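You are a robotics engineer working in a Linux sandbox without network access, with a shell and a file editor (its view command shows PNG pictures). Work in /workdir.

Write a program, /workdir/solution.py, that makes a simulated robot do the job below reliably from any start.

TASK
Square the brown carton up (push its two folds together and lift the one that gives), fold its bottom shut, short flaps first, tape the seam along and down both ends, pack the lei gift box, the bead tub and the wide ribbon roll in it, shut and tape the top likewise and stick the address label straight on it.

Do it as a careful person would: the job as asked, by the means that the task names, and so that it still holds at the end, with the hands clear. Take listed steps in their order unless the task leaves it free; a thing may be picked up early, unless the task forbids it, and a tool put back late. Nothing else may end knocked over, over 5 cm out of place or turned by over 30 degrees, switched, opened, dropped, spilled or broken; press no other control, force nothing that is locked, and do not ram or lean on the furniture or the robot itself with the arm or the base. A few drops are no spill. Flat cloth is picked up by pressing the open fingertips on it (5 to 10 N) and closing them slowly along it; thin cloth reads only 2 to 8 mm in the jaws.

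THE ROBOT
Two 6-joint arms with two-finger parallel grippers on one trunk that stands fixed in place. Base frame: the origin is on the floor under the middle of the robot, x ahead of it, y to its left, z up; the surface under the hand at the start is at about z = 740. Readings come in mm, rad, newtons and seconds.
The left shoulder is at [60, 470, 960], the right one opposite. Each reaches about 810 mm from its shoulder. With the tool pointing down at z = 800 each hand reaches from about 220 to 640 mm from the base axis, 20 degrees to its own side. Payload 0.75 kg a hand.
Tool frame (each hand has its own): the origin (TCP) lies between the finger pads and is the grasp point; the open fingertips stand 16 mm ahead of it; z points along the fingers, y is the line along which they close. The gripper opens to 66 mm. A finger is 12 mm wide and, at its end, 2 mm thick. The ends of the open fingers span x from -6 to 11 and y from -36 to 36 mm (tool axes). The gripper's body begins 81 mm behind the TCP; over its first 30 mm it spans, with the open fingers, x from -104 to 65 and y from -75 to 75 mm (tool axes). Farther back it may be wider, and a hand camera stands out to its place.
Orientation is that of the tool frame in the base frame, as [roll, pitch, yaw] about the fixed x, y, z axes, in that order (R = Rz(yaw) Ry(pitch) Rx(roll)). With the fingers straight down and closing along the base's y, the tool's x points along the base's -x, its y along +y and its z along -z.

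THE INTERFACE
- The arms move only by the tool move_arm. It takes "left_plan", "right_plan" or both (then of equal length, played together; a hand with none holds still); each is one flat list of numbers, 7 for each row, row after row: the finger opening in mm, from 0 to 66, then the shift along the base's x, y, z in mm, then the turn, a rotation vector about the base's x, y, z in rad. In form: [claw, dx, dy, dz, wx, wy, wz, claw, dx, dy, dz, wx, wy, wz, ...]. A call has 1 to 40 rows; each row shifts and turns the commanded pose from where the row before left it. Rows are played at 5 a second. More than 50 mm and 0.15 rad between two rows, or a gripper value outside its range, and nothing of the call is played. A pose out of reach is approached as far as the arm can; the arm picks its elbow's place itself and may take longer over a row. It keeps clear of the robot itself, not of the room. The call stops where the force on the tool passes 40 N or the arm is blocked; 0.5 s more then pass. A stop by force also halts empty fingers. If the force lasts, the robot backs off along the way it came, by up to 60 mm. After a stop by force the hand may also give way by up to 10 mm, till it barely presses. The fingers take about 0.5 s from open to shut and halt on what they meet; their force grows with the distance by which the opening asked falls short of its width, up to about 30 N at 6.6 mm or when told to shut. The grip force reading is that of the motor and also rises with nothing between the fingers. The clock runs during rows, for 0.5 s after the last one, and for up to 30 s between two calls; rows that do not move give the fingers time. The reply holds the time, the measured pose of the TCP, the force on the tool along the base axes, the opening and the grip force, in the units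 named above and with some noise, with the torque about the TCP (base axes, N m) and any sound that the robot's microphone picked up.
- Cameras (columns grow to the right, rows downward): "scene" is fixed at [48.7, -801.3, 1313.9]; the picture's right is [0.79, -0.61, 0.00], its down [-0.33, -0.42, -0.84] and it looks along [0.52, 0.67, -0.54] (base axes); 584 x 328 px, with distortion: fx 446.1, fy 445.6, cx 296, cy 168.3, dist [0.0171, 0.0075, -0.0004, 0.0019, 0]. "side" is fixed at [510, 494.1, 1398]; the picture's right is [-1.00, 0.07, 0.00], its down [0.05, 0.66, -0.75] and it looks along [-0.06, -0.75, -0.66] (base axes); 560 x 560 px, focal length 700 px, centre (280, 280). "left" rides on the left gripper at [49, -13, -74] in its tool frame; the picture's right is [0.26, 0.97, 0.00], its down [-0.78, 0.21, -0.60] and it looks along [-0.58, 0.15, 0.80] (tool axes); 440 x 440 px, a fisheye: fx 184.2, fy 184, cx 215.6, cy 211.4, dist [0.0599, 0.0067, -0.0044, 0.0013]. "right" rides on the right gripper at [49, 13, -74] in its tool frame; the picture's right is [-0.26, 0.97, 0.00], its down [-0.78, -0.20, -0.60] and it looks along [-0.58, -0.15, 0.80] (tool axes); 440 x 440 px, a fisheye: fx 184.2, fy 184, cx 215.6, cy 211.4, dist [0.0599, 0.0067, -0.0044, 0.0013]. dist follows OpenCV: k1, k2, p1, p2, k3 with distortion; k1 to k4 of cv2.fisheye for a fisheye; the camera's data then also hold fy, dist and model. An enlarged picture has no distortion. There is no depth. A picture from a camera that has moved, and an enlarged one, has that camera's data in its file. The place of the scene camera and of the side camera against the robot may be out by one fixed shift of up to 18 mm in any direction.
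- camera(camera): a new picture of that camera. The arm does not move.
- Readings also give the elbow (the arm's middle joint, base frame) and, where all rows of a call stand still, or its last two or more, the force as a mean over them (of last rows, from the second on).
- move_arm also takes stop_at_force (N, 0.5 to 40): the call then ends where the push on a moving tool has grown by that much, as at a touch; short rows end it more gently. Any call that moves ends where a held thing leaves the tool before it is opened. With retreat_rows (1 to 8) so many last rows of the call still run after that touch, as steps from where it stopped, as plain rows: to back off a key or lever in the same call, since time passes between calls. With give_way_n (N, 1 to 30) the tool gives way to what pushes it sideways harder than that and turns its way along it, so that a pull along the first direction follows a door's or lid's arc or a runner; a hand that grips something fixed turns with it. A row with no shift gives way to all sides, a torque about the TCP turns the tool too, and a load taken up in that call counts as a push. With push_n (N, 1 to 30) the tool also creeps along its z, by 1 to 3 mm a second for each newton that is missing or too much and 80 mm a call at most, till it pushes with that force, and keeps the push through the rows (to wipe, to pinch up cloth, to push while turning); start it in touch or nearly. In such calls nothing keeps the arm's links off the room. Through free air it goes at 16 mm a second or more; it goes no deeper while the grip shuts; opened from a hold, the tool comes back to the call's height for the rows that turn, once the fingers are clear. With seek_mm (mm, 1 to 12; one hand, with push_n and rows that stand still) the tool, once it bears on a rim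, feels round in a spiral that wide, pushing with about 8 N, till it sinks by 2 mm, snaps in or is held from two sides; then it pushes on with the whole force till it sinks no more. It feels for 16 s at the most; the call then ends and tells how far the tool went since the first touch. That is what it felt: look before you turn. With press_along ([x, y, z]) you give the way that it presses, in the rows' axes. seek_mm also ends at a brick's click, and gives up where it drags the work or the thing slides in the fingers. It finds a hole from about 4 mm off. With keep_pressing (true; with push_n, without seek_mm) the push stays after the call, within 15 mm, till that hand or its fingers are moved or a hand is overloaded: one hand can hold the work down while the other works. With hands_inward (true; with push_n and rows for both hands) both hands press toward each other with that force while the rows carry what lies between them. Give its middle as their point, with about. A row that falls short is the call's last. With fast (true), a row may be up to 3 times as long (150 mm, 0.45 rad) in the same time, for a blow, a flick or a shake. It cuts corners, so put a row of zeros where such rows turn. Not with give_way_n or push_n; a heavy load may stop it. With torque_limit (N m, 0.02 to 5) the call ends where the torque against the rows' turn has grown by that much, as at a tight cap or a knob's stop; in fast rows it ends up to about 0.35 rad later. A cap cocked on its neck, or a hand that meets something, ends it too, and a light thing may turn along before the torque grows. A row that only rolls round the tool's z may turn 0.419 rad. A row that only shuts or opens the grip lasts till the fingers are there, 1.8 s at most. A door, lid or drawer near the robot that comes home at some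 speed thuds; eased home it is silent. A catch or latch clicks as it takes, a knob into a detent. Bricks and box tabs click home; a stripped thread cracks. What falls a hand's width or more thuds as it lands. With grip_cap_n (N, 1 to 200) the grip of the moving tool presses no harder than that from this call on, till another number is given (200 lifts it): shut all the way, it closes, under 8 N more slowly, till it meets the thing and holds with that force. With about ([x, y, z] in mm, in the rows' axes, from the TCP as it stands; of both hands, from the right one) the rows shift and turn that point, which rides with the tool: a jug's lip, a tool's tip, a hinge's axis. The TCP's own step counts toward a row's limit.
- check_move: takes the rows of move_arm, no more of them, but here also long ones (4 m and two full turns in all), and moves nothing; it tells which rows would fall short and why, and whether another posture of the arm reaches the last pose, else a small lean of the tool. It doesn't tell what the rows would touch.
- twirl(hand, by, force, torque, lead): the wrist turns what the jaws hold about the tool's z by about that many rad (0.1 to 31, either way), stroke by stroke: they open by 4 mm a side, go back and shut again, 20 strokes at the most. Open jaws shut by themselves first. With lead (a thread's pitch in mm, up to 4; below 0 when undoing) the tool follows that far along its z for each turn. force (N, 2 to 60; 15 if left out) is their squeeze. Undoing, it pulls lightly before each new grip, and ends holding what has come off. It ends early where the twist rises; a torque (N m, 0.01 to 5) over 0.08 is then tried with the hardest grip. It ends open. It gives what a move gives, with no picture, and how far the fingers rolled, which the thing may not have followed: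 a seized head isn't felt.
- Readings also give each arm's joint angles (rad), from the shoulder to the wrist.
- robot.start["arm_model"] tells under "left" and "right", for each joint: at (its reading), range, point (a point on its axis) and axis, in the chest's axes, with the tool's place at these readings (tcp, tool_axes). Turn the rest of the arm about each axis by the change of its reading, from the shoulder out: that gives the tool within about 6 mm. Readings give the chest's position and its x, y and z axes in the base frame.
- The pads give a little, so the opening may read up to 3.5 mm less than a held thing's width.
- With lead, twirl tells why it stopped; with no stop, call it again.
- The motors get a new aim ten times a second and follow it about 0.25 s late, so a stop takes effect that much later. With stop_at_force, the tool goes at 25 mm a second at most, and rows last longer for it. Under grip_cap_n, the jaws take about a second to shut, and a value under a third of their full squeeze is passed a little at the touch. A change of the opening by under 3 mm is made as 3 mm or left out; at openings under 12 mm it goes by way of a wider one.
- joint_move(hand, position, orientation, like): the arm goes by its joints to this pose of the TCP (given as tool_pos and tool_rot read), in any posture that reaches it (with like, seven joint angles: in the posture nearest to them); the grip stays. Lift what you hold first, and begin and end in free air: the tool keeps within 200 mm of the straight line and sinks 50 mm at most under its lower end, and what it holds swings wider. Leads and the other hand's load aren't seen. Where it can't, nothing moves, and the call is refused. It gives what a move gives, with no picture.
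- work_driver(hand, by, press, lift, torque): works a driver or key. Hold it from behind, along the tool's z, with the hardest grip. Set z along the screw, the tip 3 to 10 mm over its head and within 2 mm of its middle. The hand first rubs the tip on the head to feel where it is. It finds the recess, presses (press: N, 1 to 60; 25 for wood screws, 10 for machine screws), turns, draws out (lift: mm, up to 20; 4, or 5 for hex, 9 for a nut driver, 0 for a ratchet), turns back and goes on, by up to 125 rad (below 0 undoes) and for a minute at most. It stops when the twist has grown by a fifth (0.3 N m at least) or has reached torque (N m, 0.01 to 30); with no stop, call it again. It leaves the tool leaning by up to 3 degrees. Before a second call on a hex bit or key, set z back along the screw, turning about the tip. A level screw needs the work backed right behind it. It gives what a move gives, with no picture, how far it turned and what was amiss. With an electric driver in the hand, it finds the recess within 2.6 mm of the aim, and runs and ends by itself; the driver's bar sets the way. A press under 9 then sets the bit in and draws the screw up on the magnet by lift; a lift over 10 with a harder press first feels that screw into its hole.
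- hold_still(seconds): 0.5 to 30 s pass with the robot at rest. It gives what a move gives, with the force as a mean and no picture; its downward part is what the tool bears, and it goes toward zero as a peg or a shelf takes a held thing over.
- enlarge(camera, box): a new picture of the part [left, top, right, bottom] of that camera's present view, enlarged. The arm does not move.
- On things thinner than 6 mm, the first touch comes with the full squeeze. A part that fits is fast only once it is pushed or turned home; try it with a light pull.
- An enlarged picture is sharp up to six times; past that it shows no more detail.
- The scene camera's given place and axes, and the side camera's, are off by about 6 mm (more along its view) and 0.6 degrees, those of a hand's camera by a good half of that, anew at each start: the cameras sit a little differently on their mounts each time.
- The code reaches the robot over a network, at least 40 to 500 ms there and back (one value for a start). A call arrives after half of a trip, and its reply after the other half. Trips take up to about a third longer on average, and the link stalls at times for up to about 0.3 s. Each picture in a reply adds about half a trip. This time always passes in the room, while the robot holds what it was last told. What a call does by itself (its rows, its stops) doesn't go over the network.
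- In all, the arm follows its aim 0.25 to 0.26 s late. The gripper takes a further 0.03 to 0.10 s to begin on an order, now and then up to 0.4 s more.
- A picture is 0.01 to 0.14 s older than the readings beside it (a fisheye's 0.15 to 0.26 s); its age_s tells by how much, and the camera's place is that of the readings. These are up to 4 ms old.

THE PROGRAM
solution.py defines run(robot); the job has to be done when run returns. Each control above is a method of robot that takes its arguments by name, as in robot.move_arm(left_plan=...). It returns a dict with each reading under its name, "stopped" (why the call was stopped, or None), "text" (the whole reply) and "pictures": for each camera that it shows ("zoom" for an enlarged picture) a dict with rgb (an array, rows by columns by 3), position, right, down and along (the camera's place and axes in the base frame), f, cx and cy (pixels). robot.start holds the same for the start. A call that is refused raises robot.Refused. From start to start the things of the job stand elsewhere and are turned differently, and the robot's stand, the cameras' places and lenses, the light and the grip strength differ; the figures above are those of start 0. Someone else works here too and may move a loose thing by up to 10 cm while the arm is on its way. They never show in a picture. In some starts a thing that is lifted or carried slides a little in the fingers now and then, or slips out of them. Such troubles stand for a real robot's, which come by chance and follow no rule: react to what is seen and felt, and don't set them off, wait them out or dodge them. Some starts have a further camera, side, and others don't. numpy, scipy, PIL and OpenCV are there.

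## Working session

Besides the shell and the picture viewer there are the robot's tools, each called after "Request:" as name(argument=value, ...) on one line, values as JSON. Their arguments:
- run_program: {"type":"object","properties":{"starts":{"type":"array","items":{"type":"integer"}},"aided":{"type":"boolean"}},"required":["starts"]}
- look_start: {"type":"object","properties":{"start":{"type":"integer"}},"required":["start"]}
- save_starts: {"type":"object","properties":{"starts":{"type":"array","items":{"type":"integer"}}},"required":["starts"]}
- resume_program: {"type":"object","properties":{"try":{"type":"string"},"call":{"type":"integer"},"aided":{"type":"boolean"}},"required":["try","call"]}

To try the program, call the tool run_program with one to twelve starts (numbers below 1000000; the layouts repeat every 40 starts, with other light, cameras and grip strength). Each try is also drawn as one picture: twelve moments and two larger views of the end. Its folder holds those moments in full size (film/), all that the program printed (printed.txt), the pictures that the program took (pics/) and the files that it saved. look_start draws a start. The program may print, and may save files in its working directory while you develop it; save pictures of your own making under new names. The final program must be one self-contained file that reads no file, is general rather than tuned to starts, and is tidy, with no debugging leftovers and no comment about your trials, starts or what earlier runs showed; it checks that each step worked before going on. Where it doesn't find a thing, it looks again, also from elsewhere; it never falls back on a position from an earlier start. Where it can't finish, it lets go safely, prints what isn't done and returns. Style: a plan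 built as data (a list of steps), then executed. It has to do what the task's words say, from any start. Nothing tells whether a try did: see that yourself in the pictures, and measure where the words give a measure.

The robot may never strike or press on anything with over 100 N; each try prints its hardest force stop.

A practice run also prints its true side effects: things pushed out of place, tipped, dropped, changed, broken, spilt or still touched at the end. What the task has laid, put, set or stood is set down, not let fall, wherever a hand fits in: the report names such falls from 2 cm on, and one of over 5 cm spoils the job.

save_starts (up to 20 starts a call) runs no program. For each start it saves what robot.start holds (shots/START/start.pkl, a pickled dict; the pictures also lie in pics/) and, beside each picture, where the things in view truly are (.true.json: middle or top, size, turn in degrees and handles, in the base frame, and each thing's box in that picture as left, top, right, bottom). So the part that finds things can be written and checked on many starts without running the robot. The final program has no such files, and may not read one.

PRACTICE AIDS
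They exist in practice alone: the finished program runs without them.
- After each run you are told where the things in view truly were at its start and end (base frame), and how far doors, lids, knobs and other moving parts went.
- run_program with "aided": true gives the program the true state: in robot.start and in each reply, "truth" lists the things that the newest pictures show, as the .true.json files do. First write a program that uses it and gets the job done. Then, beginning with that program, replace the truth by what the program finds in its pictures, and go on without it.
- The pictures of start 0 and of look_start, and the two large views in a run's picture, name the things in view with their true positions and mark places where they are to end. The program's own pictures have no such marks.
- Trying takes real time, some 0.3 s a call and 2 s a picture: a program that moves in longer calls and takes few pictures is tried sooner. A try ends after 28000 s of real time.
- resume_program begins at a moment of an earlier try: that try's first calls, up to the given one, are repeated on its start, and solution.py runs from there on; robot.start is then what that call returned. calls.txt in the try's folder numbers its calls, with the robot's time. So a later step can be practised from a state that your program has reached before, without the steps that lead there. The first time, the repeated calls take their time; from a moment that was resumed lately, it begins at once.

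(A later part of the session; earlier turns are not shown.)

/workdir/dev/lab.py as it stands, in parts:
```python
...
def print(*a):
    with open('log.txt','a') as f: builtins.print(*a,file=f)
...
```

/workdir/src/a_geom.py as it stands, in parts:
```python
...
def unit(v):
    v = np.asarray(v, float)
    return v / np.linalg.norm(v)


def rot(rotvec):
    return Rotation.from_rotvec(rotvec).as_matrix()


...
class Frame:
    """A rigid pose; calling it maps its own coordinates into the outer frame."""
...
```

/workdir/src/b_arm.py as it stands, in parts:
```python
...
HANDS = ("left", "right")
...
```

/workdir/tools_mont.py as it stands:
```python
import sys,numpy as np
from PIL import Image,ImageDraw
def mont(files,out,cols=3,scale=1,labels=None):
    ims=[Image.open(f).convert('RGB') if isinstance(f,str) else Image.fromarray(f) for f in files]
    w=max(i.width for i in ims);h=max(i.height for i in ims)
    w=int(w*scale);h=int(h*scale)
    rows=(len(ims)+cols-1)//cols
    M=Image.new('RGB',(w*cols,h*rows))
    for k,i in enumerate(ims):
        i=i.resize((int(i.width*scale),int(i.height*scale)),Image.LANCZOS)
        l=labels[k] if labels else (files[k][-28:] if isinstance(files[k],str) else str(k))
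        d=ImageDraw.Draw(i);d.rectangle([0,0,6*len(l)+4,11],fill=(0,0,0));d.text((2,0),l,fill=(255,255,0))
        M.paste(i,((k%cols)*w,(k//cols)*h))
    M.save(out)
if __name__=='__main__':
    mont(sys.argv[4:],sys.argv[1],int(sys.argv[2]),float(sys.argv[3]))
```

Request:
run_program(starts=[16,37,13], aided=true)

```text
start 16: the program ran to its end; ended at 153 s after 91 calls; force stops 0; side effects: none; picture: runs/044_start16/film.png
truly, at the start (base frame, mm): brown carton middle [479.0, -87.0, 742.0], turned -92.0 degrees; lei gift box middle [495.0, 193.0, 763.0], turned -97.0 degrees; brown carton inside top [434.0, -86.0, 818.0], turned -92.0 degrees; bead tub middle [427.0, 246.0, 767.0], turned -99.0 degrees; wide ribbon roll middle [414.0, 165.0, 764.0], turned -109.0 degrees; address label middle [626.0, 151.0, 815.0], turned -99.0 degrees; order tray middle [455.0, 199.0, 746.0], turned -99.0 degrees; brown carton front bottom flap middle [390.0, -84.0, 742.0], turned to 0.0 degrees (shut 90.0, open 0.0); brown carton back bottom flap middle [386.0, -234.0, 751.0], turned to 0.0 degrees (shut 90.0, open 0.0); brown carton left bottom flap middle [395.0, -49.0, 748.0], turned to 0.0 degrees (shut 90.0, open 0.0); brown carton right bottom flap middle [388.0, -269.0, 744.0], turned to -0.0 degrees (shut 90.0, open 0.0); brown carton back wall middle [474.0, -237.0, 751.0], turned to 178.0 degrees (shut 90.0, open 0.0); brown carton left wall middle [480.0, -52.0, 748.0], turned to 2.0 degrees (shut 90.0, open 0.0); brown carton right wall middle [473.0, -272.0, 744.0], turned to 2.0 degrees (shut 90.0, open 0.0); label feeder middle [651.0, 146.0, 777.0], turned -99.0 degrees; brown carton left top flap middle [565.0, -54.0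, 748.0], turned to 0.0 degrees (shut 90.0, open 0.0)
truly, at the end (base frame, mm): brown carton middle [479.0, -87.0, 742.0], turned -92.0 degrees; lei gift box middle [495.0, 193.0, 763.0], turned -97.0 degrees; brown carton inside top [434.0, -86.0, 818.0], turned -92.0 degrees; bead tub middle [427.0, 246.0, 767.0], turned -99.0 degrees; wide ribbon roll middle [414.0, 165.0, 764.0], turned -109.0 degrees; address label middle [626.0, 151.0, 815.0], turned -99.0 degrees; order tray middle [455.0, 199.0, 746.0], turned -99.0 degrees; label feeder middle [651.0, 146.0, 777.0], turned -99.0 degrees; brown carton back bottom flap middle [386.0, -234.0, 751.0], turned to 0.0 degrees (shut 90.0, open 0.0); brown carton right bottom flap middle [388.0, -269.0, 744.0], turned to -0.0 degrees (shut 90.0, open 0.0); brown carton left bottom flap middle [395.0, -49.0, 748.0], turned to 0.0 degrees (shut 90.0, open 0.0); brown carton right wall middle [473.0, -272.0, 744.0], turned to 2.0 degrees (shut 90.0, open 0.0); brown carton back wall middle [474.0, -237.0, 751.0], turned to 178.0 degrees (shut 90.0, open 0.0); brown carton left wall middle [480.0, -52.0, 748.0], turned to 2.0 degrees (shut 90.0, open 0.0); red tape gun middle [496.0, -447.0, 769.0], turned -2.0 degrees; brown carton front bottom flap middle [390.0, -84.0, 742.0], turned to 0.0 degrees (shut 90.0, open 0.0)
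truly, parts that move: brown carton front bottom flap turns from 90 (shut) to 0 (open) degrees: 0 at the start, 0 to 0 on the way, 0 at the end; brown carton back bottom flap turns from 90 (shut) to 0 (open) degrees: 0 at the start, 0 to 0 on the way, 0 at the end; brown carton left bottom flap turns from 90 (shut) to 0 (open) degrees: 0 at the start, 0 to 0 on the way, 0 at the end; brown carton right bottom flap turns from 90 (shut) to 0 (open) degrees: -0 at the start, -0 to -0 on the way, -0 at the end; brown carton back wall turns from 90 (shut) to 0 (open) degrees: 178 at the start, 178 to 178 on the way, 178 at the end; brown carton left wall turns from 90 (shut) to 0 (open) degrees: 2 at the start, 2 to 2 on the way, 2 at the end; brown carton right wall turns from 90 (shut) to 0 (open) degrees: 2 at the start, 2 to 2 on the way, 2 at the end; brown carton left top flap turns from 90 (shut) to 0 (open) degrees: 0 at the start, 0 to 0 on the way, 0 at the end

start 37: the program ran to its end; ended at 162 s after 91 calls; force stops 0; side effects: none; picture: runs/044_start37/film.png
truly, at the start (base frame, mm): brown carton middle [450.0, -117.0, 742.0], turned -90.0 degrees; lei gift box middle [335.0, 249.0, 763.0], turned 91.0 degrees; brown carton inside top [406.0, -117.0, 818.0], turned -90.0 degrees; bead tub middle [410.0, 205.0, 767.0], turned 89.0 degrees; wide ribbon roll middle [411.0, 287.0, 764.0], turned 79.0 degrees; address label middle [535.0, 173.0, 815.0], turned -70.0 degrees; brown carton left bottom flap middle [365.0, -82.0, 748.0], turned to 0.0 degrees (shut 90.0, open 0.0); brown carton front bottom flap middle [361.0, -117.0, 742.0], turned to 0.0 degrees (shut 90.0, open 0.0); brown carton left wall middle [450.0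, -81.0, 748.0], turned to 2.0 degrees (shut 90.0, open 0.0); order tray middle [375.0, 248.0, 746.0], turned 89.0 degrees; brown carton back bottom flap middle [362.0, -267.0, 751.0], turned to 0.0 degrees (shut 90.0, open 0.0); brown carton left top flap middle [535.0, -81.0, 748.0], turned to 0.0 degrees (shut 90.0, open 0.0); label feeder middle [559.0, 182.0, 777.0], turned -70.0 degrees; brown carton front top flap middle [539.0, -116.0, 742.0], turned to 0.0 degrees (shut 90.0, open 0.0); brown carton back wall middle [451.0, -266.0, 751.0], turned to 178.0 degrees (shut 90.0, open 0.0); brown carton right bottom flap middle [366.0, -302.0, 744.0], turned to -0.0 degrees (shut 90.0, open 0.0)
truly, at the end (base frame, mm): brown carton middle [450.0, -117.0, 742.0], turned -90.0 degrees; lei gift box middle [335.0, 249.0, 763.0], turned 91.0 degrees; brown carton inside top [406.0, -117.0, 818.0], turned -90.0 degrees; bead tub middle [410.0, 205.0, 767.0], turned 89.0 degrees; wide ribbon roll middle [411.0, 287.0, 764.0], turned 79.0 degrees; address label middle [535.0, 173.0, 815.0], turned -70.0 degrees; order tray middle [375.0, 248.0, 746.0], turned 89.0 degrees; label feeder middle [559.0, 182.0, 777.0], turned -70.0 degrees; brown carton back bottom flap middle [362.0, -267.0, 751.0], turned to 0.0 degrees (shut 90.0, open 0.0); brown carton right bottom flap middle [366.0, -302.0, 744.0], turned to -0.0 degrees (shut 90.0, open 0.0); brown carton back wall middle [451.0, -266.0, 751.0], turned to 178.0 degrees (shut 90.0, open 0.0); brown carton right wall middle [451.0, -302.0, 744.0], turned to 2.0 degrees (shut 90.0, open 0.0); red tape gun middle [438.0, -466.0, 769.0], turned 0.0 degrees; brown carton back top flap middle [540.0, -266.0, 751.0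], turned to 0.0 degrees (shut 90.0, open 0.0); brown carton left wall middle [450.0, -81.0, 748.0], turned to 2.0 degrees (shut 90.0, open 0.0); brown carton left bottom flap middle [365.0, -82.0, 748.0], turned to 0.0 degrees (shut 90.0, open 0.0)
truly, parts that move: brown carton left bottom flap turns from 90 (shut) to 0 (open) degrees: 0 at the start, 0 to 0 on the way, 0 at the end; brown carton front bottom flap turns from 90 (shut) to 0 (open) degrees: 0 at the start, 0 to 0 on the way, 0 at the end; brown carton left wall turns from 90 (shut) to 0 (open) degrees: 2 at the start, 2 to 2 on the way, 2 at the end; brown carton back bottom flap turns from 90 (shut) to 0 (open) degrees: 0 at the start, 0 to 0 on the way, 0 at the end; brown carton left top flap turns from 90 (shut) to 0 (open) degrees: 0 at the start, 0 to 0 on the way, 0 at the end; brown carton front top flap turns from 90 (shut) to 0 (open) degrees: 0 at the start, 0 to 0 on the way, 0 at the end; brown carton back wall turns from 90 (shut) to 0 (open) degrees: 178 at the start, 178 to 178 on the way, 178 at the end; brown carton right bottom flap turns from 90 (shut) to 0 (open) degrees: -0 at the start, -0 to -0 on the way, -0 at the end

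start 13: the program ran to its end; ended at 139 s after 91 calls; force stops 0; side effects: none; picture: runs/044_start13/film.png
truly, at the start (base frame, mm): brown carton middle [448.0, -236.0, 742.0], turned -68.0 degrees; lei gift box middle [374.0, 113.0, 763.0], turned 94.0 degrees; brown carton inside top [407.0, -253.0, 818.0], turned -68.0 degrees; bead tub middle [450.0, 73.0, 767.0], turned 92.0 degrees; wide ribbon roll middle [447.0, 155.0, 764.0], turned 82.0 degrees; address label middle [562.0, -22.0, 815.0], turned -98.0 degrees; brown carton left bottom flap middle [356.0, -236.0, 748.0], turned to 0.0 degrees (shut 90.0, open 0.0); brown carton left wall middle [435.0, -203.0, 748.0], turned to 2.0 degrees (shut 90.0, open 0.0); brown carton front bottom flap middle [366.0, -270.0, 742.0], turned to 0.0 degrees (shut 90.0, open 0.0); order tray middle [413.0, 114.0, 746.0], turned 92.0 degrees; brown carton left top flap middle [513.0, -171.0, 748.0], turned to 0.0 degrees (shut 90.0, open 0.0); brown carton front top flap middle [530.0, -202.0, 742.0], turned to 0.0 degrees (shut 90.0, open 0.0); brown carton back bottom flap middle [423.0, -408.0, 751.0], turned to 0.0 degrees (shut 90.0, open 0.0); brown carton back wall middle [505.0, -375.0, 751.0], turned to 178.0 degrees (shut 90.0, open 0.0); brown carton back top flap middle [587.0, -341.0, 751.0], turned to 0.0 degrees (shut 90.0, open 0.0); label feeder middle [588.0, -25.0, 777.0], turned -98.0 degrees
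truly, at the end (base frame, mm): brown carton middle [448.0, -236.0, 742.0], turned -68.0 degrees; lei gift box middle [374.0, 113.0, 763.0], turned 94.0 degrees; brown carton inside top [407.0, -253.0, 818.0], turned -68.0 degrees; bead tub middle [450.0, 73.0, 767.0], turned 92.0 degrees; wide ribbon roll middle [447.0, 155.0, 764.0], turned 82.0 degrees; address label middle [562.0, -22.0, 815.0], turned -98.0 degrees; brown carton back bottom flap middle [423.0, -408.0, 751.0], turned to 0.0 degrees (shut 90.0, open 0.0); brown carton back wall middle [505.0, -375.0, 751.0], turned to 178.0 degrees (shut 90.0, open 0.0); order tray middle [413.0, 114.0, 746.0], turned 92.0 degrees; brown carton front bottom flap middle [366.0, -270.0, 742.0], turned to 0.0 degrees (shut 90.0, open 0.0); brown carton back top flap middle [587.0, -341.0, 751.0], turned to 0.0 degrees (shut 90.0, open 0.0); brown carton left bottom flap middle [356.0, -236.0, 748.0], turned to 0.0 degrees (shut 90.0, open 0.0); brown carton left wall middle [435.0, -203.0, 748.0], turned to 2.0 degrees (shut 90.0, open 0.0); brown carton front top flap middle [530.0, -202.0, 742.0], turned to 0.0 degrees (shut 90.0, open 0.0); red tape gun middle [513.0, -618.0, 769.0], turned -8.0 degrees; label feeder middle [588.0, -25.0, 777.0], turned -98.0 degrees
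truly, parts that move: brown carton left bottom flap turns from 90 (shut) to 0 (open) degrees: 0 at the start, 0 to 0 on the way, 0 at the end; brown carton left wall turns from 90 (shut) to 0 (open) degrees: 2 at the start, 2 to 2 on the way, 2 at the end; brown carton front bottom flap turns from 90 (shut) to 0 (open) degrees: 0 at the start, 0 to 0 on the way, 0 at the end; brown carton left top flap turns from 90 (shut) to 0 (open) degrees: 0 at the start, 0 to 0 on the way, 0 at the end; brown carton front top flap turns from 90 (shut) to 0 (open) degrees: 0 at the start, 0 to 0 on the way, 0 at the end; brown carton back bottom flap turns from 90 (shut) to 0 (open) degrees: 0 at the start, 0 to 0 on the way, 0 at the end; brown carton back wall turns from 90 (shut) to 0 (open) degrees: 178 at the start, 178 to 178 on the way, 178 at the end; brown carton back top flap turns from 90 (shut) to 0 (open) degrees: 0 at the start, 0 to 0 on the way, 0 at the end
```

```bash
cd /workdir; ls -d runs/044*; cat runs/044*/log.txt; python3 tools_mont.py tmp/m.png 5 0.6 $(ls runs/044_start16/p0*.png | sed -n 5,14p)
```

```text
runs/044_start13
runs/044_start16
runs/044_start37cat: 'runs/044*/log.txt': No such file or directory
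```

View /workdir/tmp/m.png

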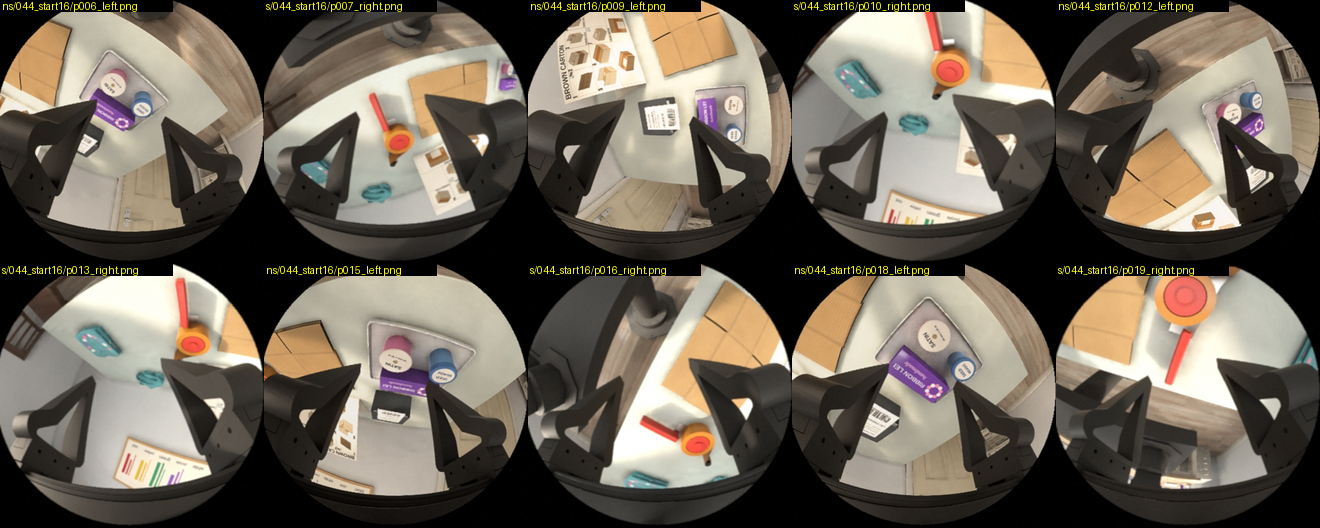

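```bash
cd /workdir; cat > dev/sfm.py <<'E'
import sys,glob,pickle,cv2,time; sys.path.insert(0,'/workdir/src')
from b_arm import *
from PIL import Image
import scipy.sparse as sp, scipy.sparse.linalg as spl
np.set_printoptions(precision=2,suppress=True,linewidth=200)
def load(d):
    P=[]
    for f in sorted(glob.glob(d+'/p[0-9]*.png')):
        n=int(f.split('/p')[-1][:3]); m=pickle.load(open(f'{d}/pic_{n}.pkl','rb')); m['rgb']=np.array(Image.open(f)); c=m['pic']
        m['F']=Frame(c['position'],Rotation.from_matrix(np.column_stack([c['right'],c['down'],c['along']])).as_matrix()); P.append(m)
    return P
def rays(c,uv):
    K=np.array([[c['f'],0,c['cx']],[0,c.get('fy',c['f']),c['cy']],[0,0,1]]); 
    if c.get('model')=='fisheye':
        m=(uv-[c['cx'],c['cy']])/[c['f'],c['fy']]; td=np.linalg.norm(m,axis=1); t=td.copy(); k=c['dist']
        for _ in range(12): t=td/(1+k[0]*t**2+k[1]*t**4+k[2]*t**6+k[3]*t**8)
        return np.column_stack([m*(np.sin(t)/td)[:,None],np.cos(t)])
    m=cv2.undistortPoints(uv[:,None].astype(float),K,np.array(c.get('dist') or [0]*5,float))[:,0]; r=np.column_stack([m,np.ones(len(m))]); return r/np.linalg.norm(r,axis=1)[:,None]
def feats(P):
    masks={}
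    for h in HANDS:
        I=np.array([p['rgb'].mean(2) for p in P if p['cam']==h]); masks[h]=cv2.erode((np.percentile(I,85,axis=0)>115).astype(np.uint8),np.ones((9,9)))
    S=cv2.SIFT_create(contrastThreshold=0.015,enable_precise_upscale=True)
    for p in P:
        k,d=S.detectAndCompute(cv2.cvtColor(p['rgb'],cv2.COLOR_RGB2GRAY),masks.get(p['cam'])); p['uv']=np.array([a.pt for a in k]); p['d']=np.sqrt(d/d.sum(1)[:,None]); p['ray']=rays(p['pic'],p['uv'])
def epi(Fa,Fb,ra,rb):
    a=ra@Fa.R.T; b=rb@Fb.R.T; t=unit(Fb.p-Fa.p); na=np.cross(t,a); nb=np.cross(t,b)
    e=(na*b).sum(1)/np.sqrt((na**2).sum(1)+(nb**2).sum(1)+1e-9); front=(a@t-b@t)
    return e,front,(na*nb).sum(1)
def match(P):
    M=[]
    for i,a in enumerate(P):
        for j in range(i):
            b=P[j]; s=a['d']@b['d'].T; k=s.argmax(1); top=np.sqrt(np.maximum(2-2*np.sort(s,1)[:,-2:],0)); g=np.where((top[:,1]<0.8*top[:,0])&(s.argmax(0)[k]==np.arange(len(k))))[0]
            if len(g)==0: continue
            e,f,sd=epi(a['F'],b['F'],a['ray'][g],b['ray'][k[g]]); g=g[(abs(e)<0.08)&(f>-0.05)&(sd>0)]
            if len(g)>=6: M.append((i,j,g,k[g]))
    return M
def pert(F,x): return Frame(F.p+x[:3],rot(x[3:]/1000)@F.R)
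def solve_epi(P,M):
    X=np.zeros((len(P),6))
    for sc in (0.04,0.03,0.02,0.015,0.01,0.007,0.005,0.004,0.003,0.003,0.002,0.002,0.002):
        w0=np.tile(1/np.array([8,8,8,35,35,35.])**2,len(P)); H=np.diag(w0); g=w0*X.ravel()
        Fs=[[pert(p['F'],x)]+[pert(p['F'],x+0.1*e) for e in np.eye(6)] for p,x in zip(P,X)]
        for i,j,a,b in M:
            ra,rb=P[i]['ray'][a],P[j]['ray'][b]; e=epi(Fs[i][0],Fs[j][0],ra,rb)[0]
            J=(np.array([epi(F,Fs[j][0],ra,rb)[0] for F in Fs[i][1:]]+[epi(Fs[i][0],F,ra,rb)[0] for F in Fs[j][1:]])-e).T/0.1
            w=1/(1+(e/sc)**2)**2/sc**2; ix=np.r_[6*i:6*i+6,6*j:6*j+6]; H[np.ix_(ix,ix)]+=J.T@(J*w[:,None]); g[ix]+=J.T@(w*e)
        X-=np.linalg.solve(H,g).reshape(-1,6)
    for p,x in zip(P,X): p['G']=pert(p['F'],x)
if __name__=='__main__':
  for s in (16,37,13):
    t=time.time(); P=load(f'/workdir/runs/044_start{s}'); feats(P); M=match(P); solve_epi(P,M)
    E=[epi(P[i]['G'],P[j]['G'],P[i]['ray'][a],P[j]['ray'][b])[0] for i,j,a,b in M]; n=np.zeros(len(P),int)
    for (i,j,_,_),e in zip(M,E): n[[i,j]]+=(abs(e)<0.004).sum()
    e=np.concatenate(E); print(s,len(M),len(e),(abs(e)<0.004).mean(),np.median(abs(e)),n,time.time()-t)
    for p,k in zip(P,n): del p['rgb'],p['d']; p['n']=k
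    pickle.dump((P,M),open(f'/workdir/tmp/sfm{s}.pkl','wb'))
E
OMP_NUM_THREADS=2 python3 dev/sfm.py
```

```text
Traceback (most recent call last):
  File "/workdir/dev/sfm.py", line 53, in <module>
    t=time.time(); P=load(f'/workdir/runs/044_start{s}'); feats(P); M=match(P); solve_epi(P,M)
                                                          ~~~~~^^^
  File "/workdir/dev/sfm.py", line 25, in feats
    k,d=S.detectAndCompute(cv2.cvtColor(p['rgb'],cv2.COLOR_RGB2GRAY),masks.get(p['cam'])); p['uv']=np.array([a.pt for a in k]); p['d']=np.sqrt(d/d.sum(1)[:,None]); p['ray']=rays(p['pic'],p['uv'])
                                                                                                                                                                             ~~~~^^^^^^^^^^^^^^^^^^
  File "/workdir/dev/sfm.py", line 18, in rays
    m=cv2.undistortPoints(uv[:,None].astype(float),K,np.array(c.get('dist') or [0]*5,float))[:,0]; r=np.column_stack([m,np.ones(len(m))]); return r/np.linalg.norm(r,axis=1)[:,None]
                                                              ^^^^^^^^^^^^^^^^^^^^^^
ValueError: The truth value of an array with more than one element is ambiguous. Use a.any() or a.all()
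```

```bash
cd /workdir && ls && ls dev src runs | head -120
```

```text
dev
last.sh
pics
runs
shots
solution.py
src
start0
tmp
tools_mont.py
dev:
__pycache__
exp.py
g.py
kin.py
lab.py
lay.py
mock.py
sfm.py

runs:
003_start7
004_start7
005_start1
005_start11
005_start5
006_start2
007_start37
008_start37
009_start37
010_start37
011_start37
012_start37
013_start37
014_start37
015_start37
016_start37
017_start37
018_start37
019_start37
020_start37
021_start37
022_start37
023_start37
024_start37
025_start37
026_start37
027_start13
027_start37
028_start37
029_start37
030_start37
031_start37
032_start37
033_start37
034_start37
035_start37
036_start37
037_start37
038_start37
039_start37
040_start37
041_start37
042_start16
043_start16
044_start13
044_start16
044_start37

src:
__pycache__
a_geom.py
b_arm.py
```

```bash
cd /workdir && cat src/a_geom.py src/b_arm.py
```

```text
import numpy as np
from scipy.spatial.transform import Rotation

# ---------------------------------------------------------------- geometry

UP = np.array([0.0, 0.0, 1.0])


def vec(*values):
    return np.array(values, float)


def unit(v):
    v = np.asarray(v, float)
    return v / np.linalg.norm(v)


def rot(rotvec):
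    return Rotation.from_rotvec(rotvec).as_matrix()


def rotvec(matrix):
    return Rotation.from_matrix(matrix).as_rotvec()


def rot_x(degrees):
    c, s = np.cos(np.radians(degrees)), np.sin(np.radians(degrees))
    return np.array([[1, 0, 0], [0, c, -s], [0, s, c]])


def rot_y(degrees):
    c, s = np.cos(np.radians(degrees)), np.sin(np.radians(degrees))
    return np.array([[c, 0, s], [0, 1, 0], [-s, 0, c]])


def rot_z(degrees):
    c, s = np.cos(np.radians(degrees)), np.sin(np.radians(degrees))
    return np.array([[c, -s, 0], [s, c, 0], [0, 0, 1]])


def lean(heading, tilt, roll=0):
    """Tool axes for fingers that lean from straight down toward a heading (degrees)."""
    return rot_z(heading) @ rot_y(180 - tilt) @ rot_z(roll)


def aimed(along, closing):
    """Tool axes for fingers that point along one direction and close about along another."""
    z = unit(along)
    x = unit(np.cross(closing, z))
    return np.column_stack([x, np.cross(z, x), z])


def wrap(degrees, period=360):
    return (degrees + period / 2) % period - period / 2


class Frame:
    """A rigid pose; calling it maps its own coordinates into the outer frame."""

    def __init__(self, p=(0, 0, 0), R=None):
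        self.p = np.array(p, float)
        self.R = np.eye(3) if R is None else np.array(R, float)

    def __call__(self, *point):
        return self.p + np.asarray(point[0] if len(point) == 1 else point, float) @ self.R.T

    def __matmul__(self, other):
        return Frame(self(other.p), self.R @ other.R)

    def inverse(self):
        return Frame(-self.p @ self.R, self.R.T)

    def shifted(self, shift):
        return Frame(self.p + shift, self.R)

    def toward(self, other, part):
        turn = rot(part * rotvec(other.R @ self.R.T))
        return Frame(self.p + part * (other.p - self.p), turn @ self.R)

    @property
    def yaw(self):
        return np.degrees(np.arctan2(self.R[1, 0], self.R[0, 0]))
from a_geom import *
from dataclasses import dataclass, field, replace

# ---------------------------------------------------------------- the arms

HANDS = ("left", "right")
SHOULDER = {"left": vec(60, 470, 960), "right": vec(60, -470, 960)}
UPPER_ARM, FOREARM, HAND, CRANK = 305.85, 300.0, 199.7, 0.196
JOINT_RANGE = np.array([[-3.054, 3.054], [-1.815, 1.2217], [0.035, 3.107],
                        [-3.054, 3.054], [-1.8326, 2.199], [-3.054, 3.054]])
STIFFNESS = vec(65, 265, 227, 78, 37, 10.4) * 1e3   # N mm per rad
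SAG = vec(0, 2.4, 2.2, 8, 16, 0) * 1e-6             # rad per N mm of the arm's own weight
FRICTION = vec(1, 3, 5.6, 4.6, 5, 4) * 1e-3         # rad that a moving joint trails by
LOAD_FRICTION = vec(0, 1.45, 0, 0, 0, 0) * 1e-6     # more of it, per N mm of weight


class Trouble(Exception):
    """A step did not come out as it should."""


def chain(hand, q):
    """The tool's pose, and each joint's place and axis."""
    d = np.degrees(q)
    waist = rot_z(d[0])
    elbow = SHOULDER[hand] + (waist @ rot_y(d[1] + np.degrees(CRANK)))[:, 2] * UPPER_ARM
    forearm = waist @ rot_y(d[1] + d[2]) @ rot_z(d[3])
    wrist = elbow + forearm[:, 2] * FOREARM
    R = forearm @ rot_y(d[4]) @ rot_z(d[5])
    places = np.array([SHOULDER[hand], SHOULDER[hand], elbow, wrist, wrist, wrist])
    axes = np.array([UP, waist[:, 1], waist[:, 1], forearm[:, 2], forearm[:, 1], R[:, 2]])
    return Frame(wrist + R[:, 2] * HAND, R), places, axes


def postures(hand, pose):
    """The joint angles (two wrist flips) that give a tool pose; none if it is too far."""
    w = pose.p - pose.R[:, 2] * HAND - SHOULDER[hand]
    d = np.linalg.norm(w)
    if d > UPPER_ARM + FOREARM - 0.01:
        return []
    rise = np.arccos(np.clip((UPPER_ARM ** 2 + d * d - FOREARM ** 2) / (2 * UPPER_ARM * d), -1, 1))
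    bend = np.arccos((d * d - UPPER_ARM ** 2 - FOREARM ** 2) / (2 * UPPER_ARM * FOREARM))
    q = [np.arctan2(w[1], w[0]), np.arctan2(np.hypot(w[0], w[1]), w[2]) - rise - CRANK, bend + CRANK]
    M = (rot_z(np.degrees(q[0])) @ rot_y(np.degrees(q[1] + q[2]))).T @ pose.R
    return [vec(*q, np.arctan2(s * M[1, 2], s * M[0, 2]), s * np.arccos(np.clip(M[2, 2], -1, 1)),
                np.arctan2(s * M[2, 1], -s * M[2, 0])) for s in (1, -1)]


def in_range(q, margin=0.0):
    return bool(np.all(q > JOINT_RANGE[:, 0] + margin) and np.all(q < JOINT_RANGE[:, 1] - margin))


def torques(places, axes, point, force, joints=6):
    """Joint torques (N mm) of a force at a point that the first so many joints carry."""
    torque = np.einsum("ij,ij->i", axes, np.cross(point - places, force))
    torque[joints:] = 0
    return torque


def own_weight(tool, places, axes):
    shoulder, _, elbow, wrist = places[:4]
    return (torques(places, axes, 0.3 * shoulder + 0.7 * elbow, -7.85 * UP, 2)
            + torques(places, axes, 0.4 * elbow + 0.6 * wrist, -7.26 * UP, 3)
            + torques(places, axes, tool(-10, 0, -120), -9.32 * UP))


@dataclass
class Aim:
    """Where a tool is to be, how far open, and with what force it is to push there."""
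    pose: Frame = None
    grip: float = None
    push: np.ndarray = field(default_factory=lambda: np.zeros(3))


class Arm:
    """Turns aims into rows, making up for the soft joints' sag and friction."""

    def __init__(self, hand, reading):
        self.hand = hand
        self.read(reading)
        self.restart(self.width, sagging=0.6)

    def read(self, reading):
        get = lambda name: reading[f"{self.hand}_{name}"]
        self.pose = Frame(get("tool_pos"), Rotation.from_euler("xyz", get("tool_rot")).as_matrix())
        self.force = np.array(reading.get(f"{self.hand}_mean force") or get("force"), float)
        self.width = get("width")
        side = -1 if self.hand == "left" else 1
        self.joints = np.delete(get("joint angles"), 2) * vec(side, 1, 1, side, 1, side)

    def restart(self, grip, sagging=0.0):
        """Take the measured pose as the commanded one, as the robot does after a stop."""
        self.aim = Aim(self.pose, min(grip, 66))
        self.q = self.loaded = self.nearest(self.pose, self.joints)
        self.command = chain(self.hand, self.q - sagging * SAG * own_weight(*chain(self.hand, self.q)))[0]
        self.slack = np.zeros(6)
        self.trim = np.zeros(6)

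    def crept(self, push):
        """Account for the way that the robot has crept by itself to push with a force."""
        way = unit(push)
        pose = self.aim.pose.shifted(way * (way @ (self.pose.p - self.aim.pose.p)))
        before = self.command
        self.row(Aim(pose, self.aim.grip, self.aim.push + push))
        self.command = before.shifted(way * (way @ (self.wanted.p - before.p)))

    def nearest(self, pose, q):
        options = postures(self.hand, pose)
        if not options:
            raise Trouble(f"a place is out of the {self.hand} arm's reach")
        return min(options, key=lambda o: np.abs(o - q).sum())

    def row(self, aim):
        self.aim = aim
        self.q = self.nearest(aim.pose, self.q)
        tool, places, axes = chain(self.hand, self.q)
        weight = own_weight(tool, places, axes)
        loaded = self.q + self.trim + torques(places, axes, tool(0, 0, 12), aim.push) / STIFFNESS
        self.slack = np.clip(self.slack + (loaded - self.loaded) / 0.004, -1, 1)
        self.loaded = loaded
        friction = FRICTION + LOAD_FRICTION * np.abs(weight)
        self.wanted = chain(self.hand, loaded - SAG * weight + 0.9 * friction * self.slack)[0]
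        shift, turn = self.wanted.p - self.command.p, rotvec(self.wanted.R @ self.command.R.T)
        shift *= min(1, 49.5 / (np.linalg.norm(shift) + 1e-9))
        turn *= min(1, 0.149 / (np.linalg.norm(turn) + 1e-9))
        self.command = Frame(self.command.p + shift, rot(turn) @ self.command.R)
        return [float(v) for v in (aim.grip, *shift, *turn)]

    def swing(self, pose, grip=None, flip=None):
        """Aims that lead to a pose by the shortest way of the joints."""
        options = [q for i, q in enumerate(postures(self.hand, pose))
                   if in_range(q) and flip in (None, i)]
        if not options:
            raise Trouble(f"a place is out of the {self.hand} arm's reach")
        end = min(options, key=lambda q: np.abs(q - self.q).sum() + abs(q[3]) + abs(q[5]))
        count = int(np.abs(end - self.q).max() / 0.11) + 1
        return [Aim(chain(self.hand, q)[0], grip) for q in np.linspace(self.q, end, count + 1)[1:]]


class Arms:
    """Both arms, moved together through lists of aims."""

    def __init__(self, robot):
        self.robot = robot
        self.arm = {hand: Arm(hand, robot.start) for hand in HANDS}

    def __getitem__(self, hand):
        return self.arm[hand]

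    def move(self, speed=150, turn=35, wait=0, may_stop=False, touch=None, press=None, **paths):
        """Play left= and right= aims leg by leg, at so many mm and degrees a second."""
        paths = {h: list(p) if isinstance(p, list) else [p] for h, p in paths.items() if p}
        rows = {hand: [] for hand in paths}
        for leg in range(max(map(len, paths.values()))):
            legs, count = {}, 1
            for hand, path in paths.items():
                old = self[hand].aim
                new = path[leg] if leg < len(path) else old
                new = Aim(new) if isinstance(new, Frame) else new
                new = Aim(new.pose or old.pose, old.grip if new.grip is None else new.grip,
                          np.array(new.push, float))
                angle = np.degrees(np.linalg.norm(rotvec(new.pose.R @ old.pose.R.T)))
                seconds = max(np.linalg.norm(new.pose.p - old.pose.p) / speed, angle / turn,
                              np.linalg.norm(new.push - old.push) / 20)
                legs[hand], count = (old, new), max(count, int(np.ceil(5 * seconds - 0.05)))
            for hand, (old, new) in legs.items():
                for part in np.arange(1, count + 1) / count:
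                    push = old.push + part * (new.push - old.push)
                    rows[hand].append(self[hand].row(Aim(old.pose.toward(new.pose, part), new.grip, push)))
        for hand in rows:
            rows[hand] += [self[hand].row(self[hand].aim) for _ in range(wait)]
        if touch:
            return self.play(rows, True, stop_at_force=touch)
        if press is None:
            return self.play(rows, may_stop)
        done = self.play(rows, may_stop, push_n=float(np.linalg.norm(press)),
                         press_along=[float(v) for v in unit(press)])
        for hand in rows if done else ():
            self[hand].crept(np.array(press, float))
        return done

    def play(self, rows, may_stop, **options):
        for first in range(0, max(map(len, rows.values())), 40):
            plans = {f"{hand}_plan": sum(r[first:first + 40], []) for hand, r in rows.items()}
            reply = self.robot.move_arm(**plans, **options)
            for arm in self.arm.values():
                arm.read(reply)
            short = [f"{key}: {reply[key]}" for key in reply if "out of reach" in key]
            if reply["stopped"] or short:
                for hand, arm in self.arm.items():
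                    if hand in rows:
                        arm.restart(rows[hand][first][0], sagging=0 if reply["stopped"] else 1)
                    elif reply["stopped"]:
                        arm.command = arm.pose
                        self.robot.move_arm(**{f"{hand}_plan": arm.row(arm.aim) + arm.row(arm.aim)})
                if not may_stop:
                    raise Trouble("a move ended early: " + (reply["stopped"] or short[0]))
                return False
        return True

    def settle(self, *hands, within=1.5, tries=2):
        """Trim the commands until the free-standing tools read as aimed."""
        for _ in range(tries):
            off = [h for h in hands if np.linalg.norm(self[h].pose.p - self[h].aim.pose.p) > within]
            if not off:
                return
            for hand in off:
                arm = self[hand]
                arm.trim += 0.8 * np.clip(arm.q - arm.nearest(arm.pose, arm.q), -0.03, 0.03)
            self.move(**{hand: self[hand].aim for hand in off})
```

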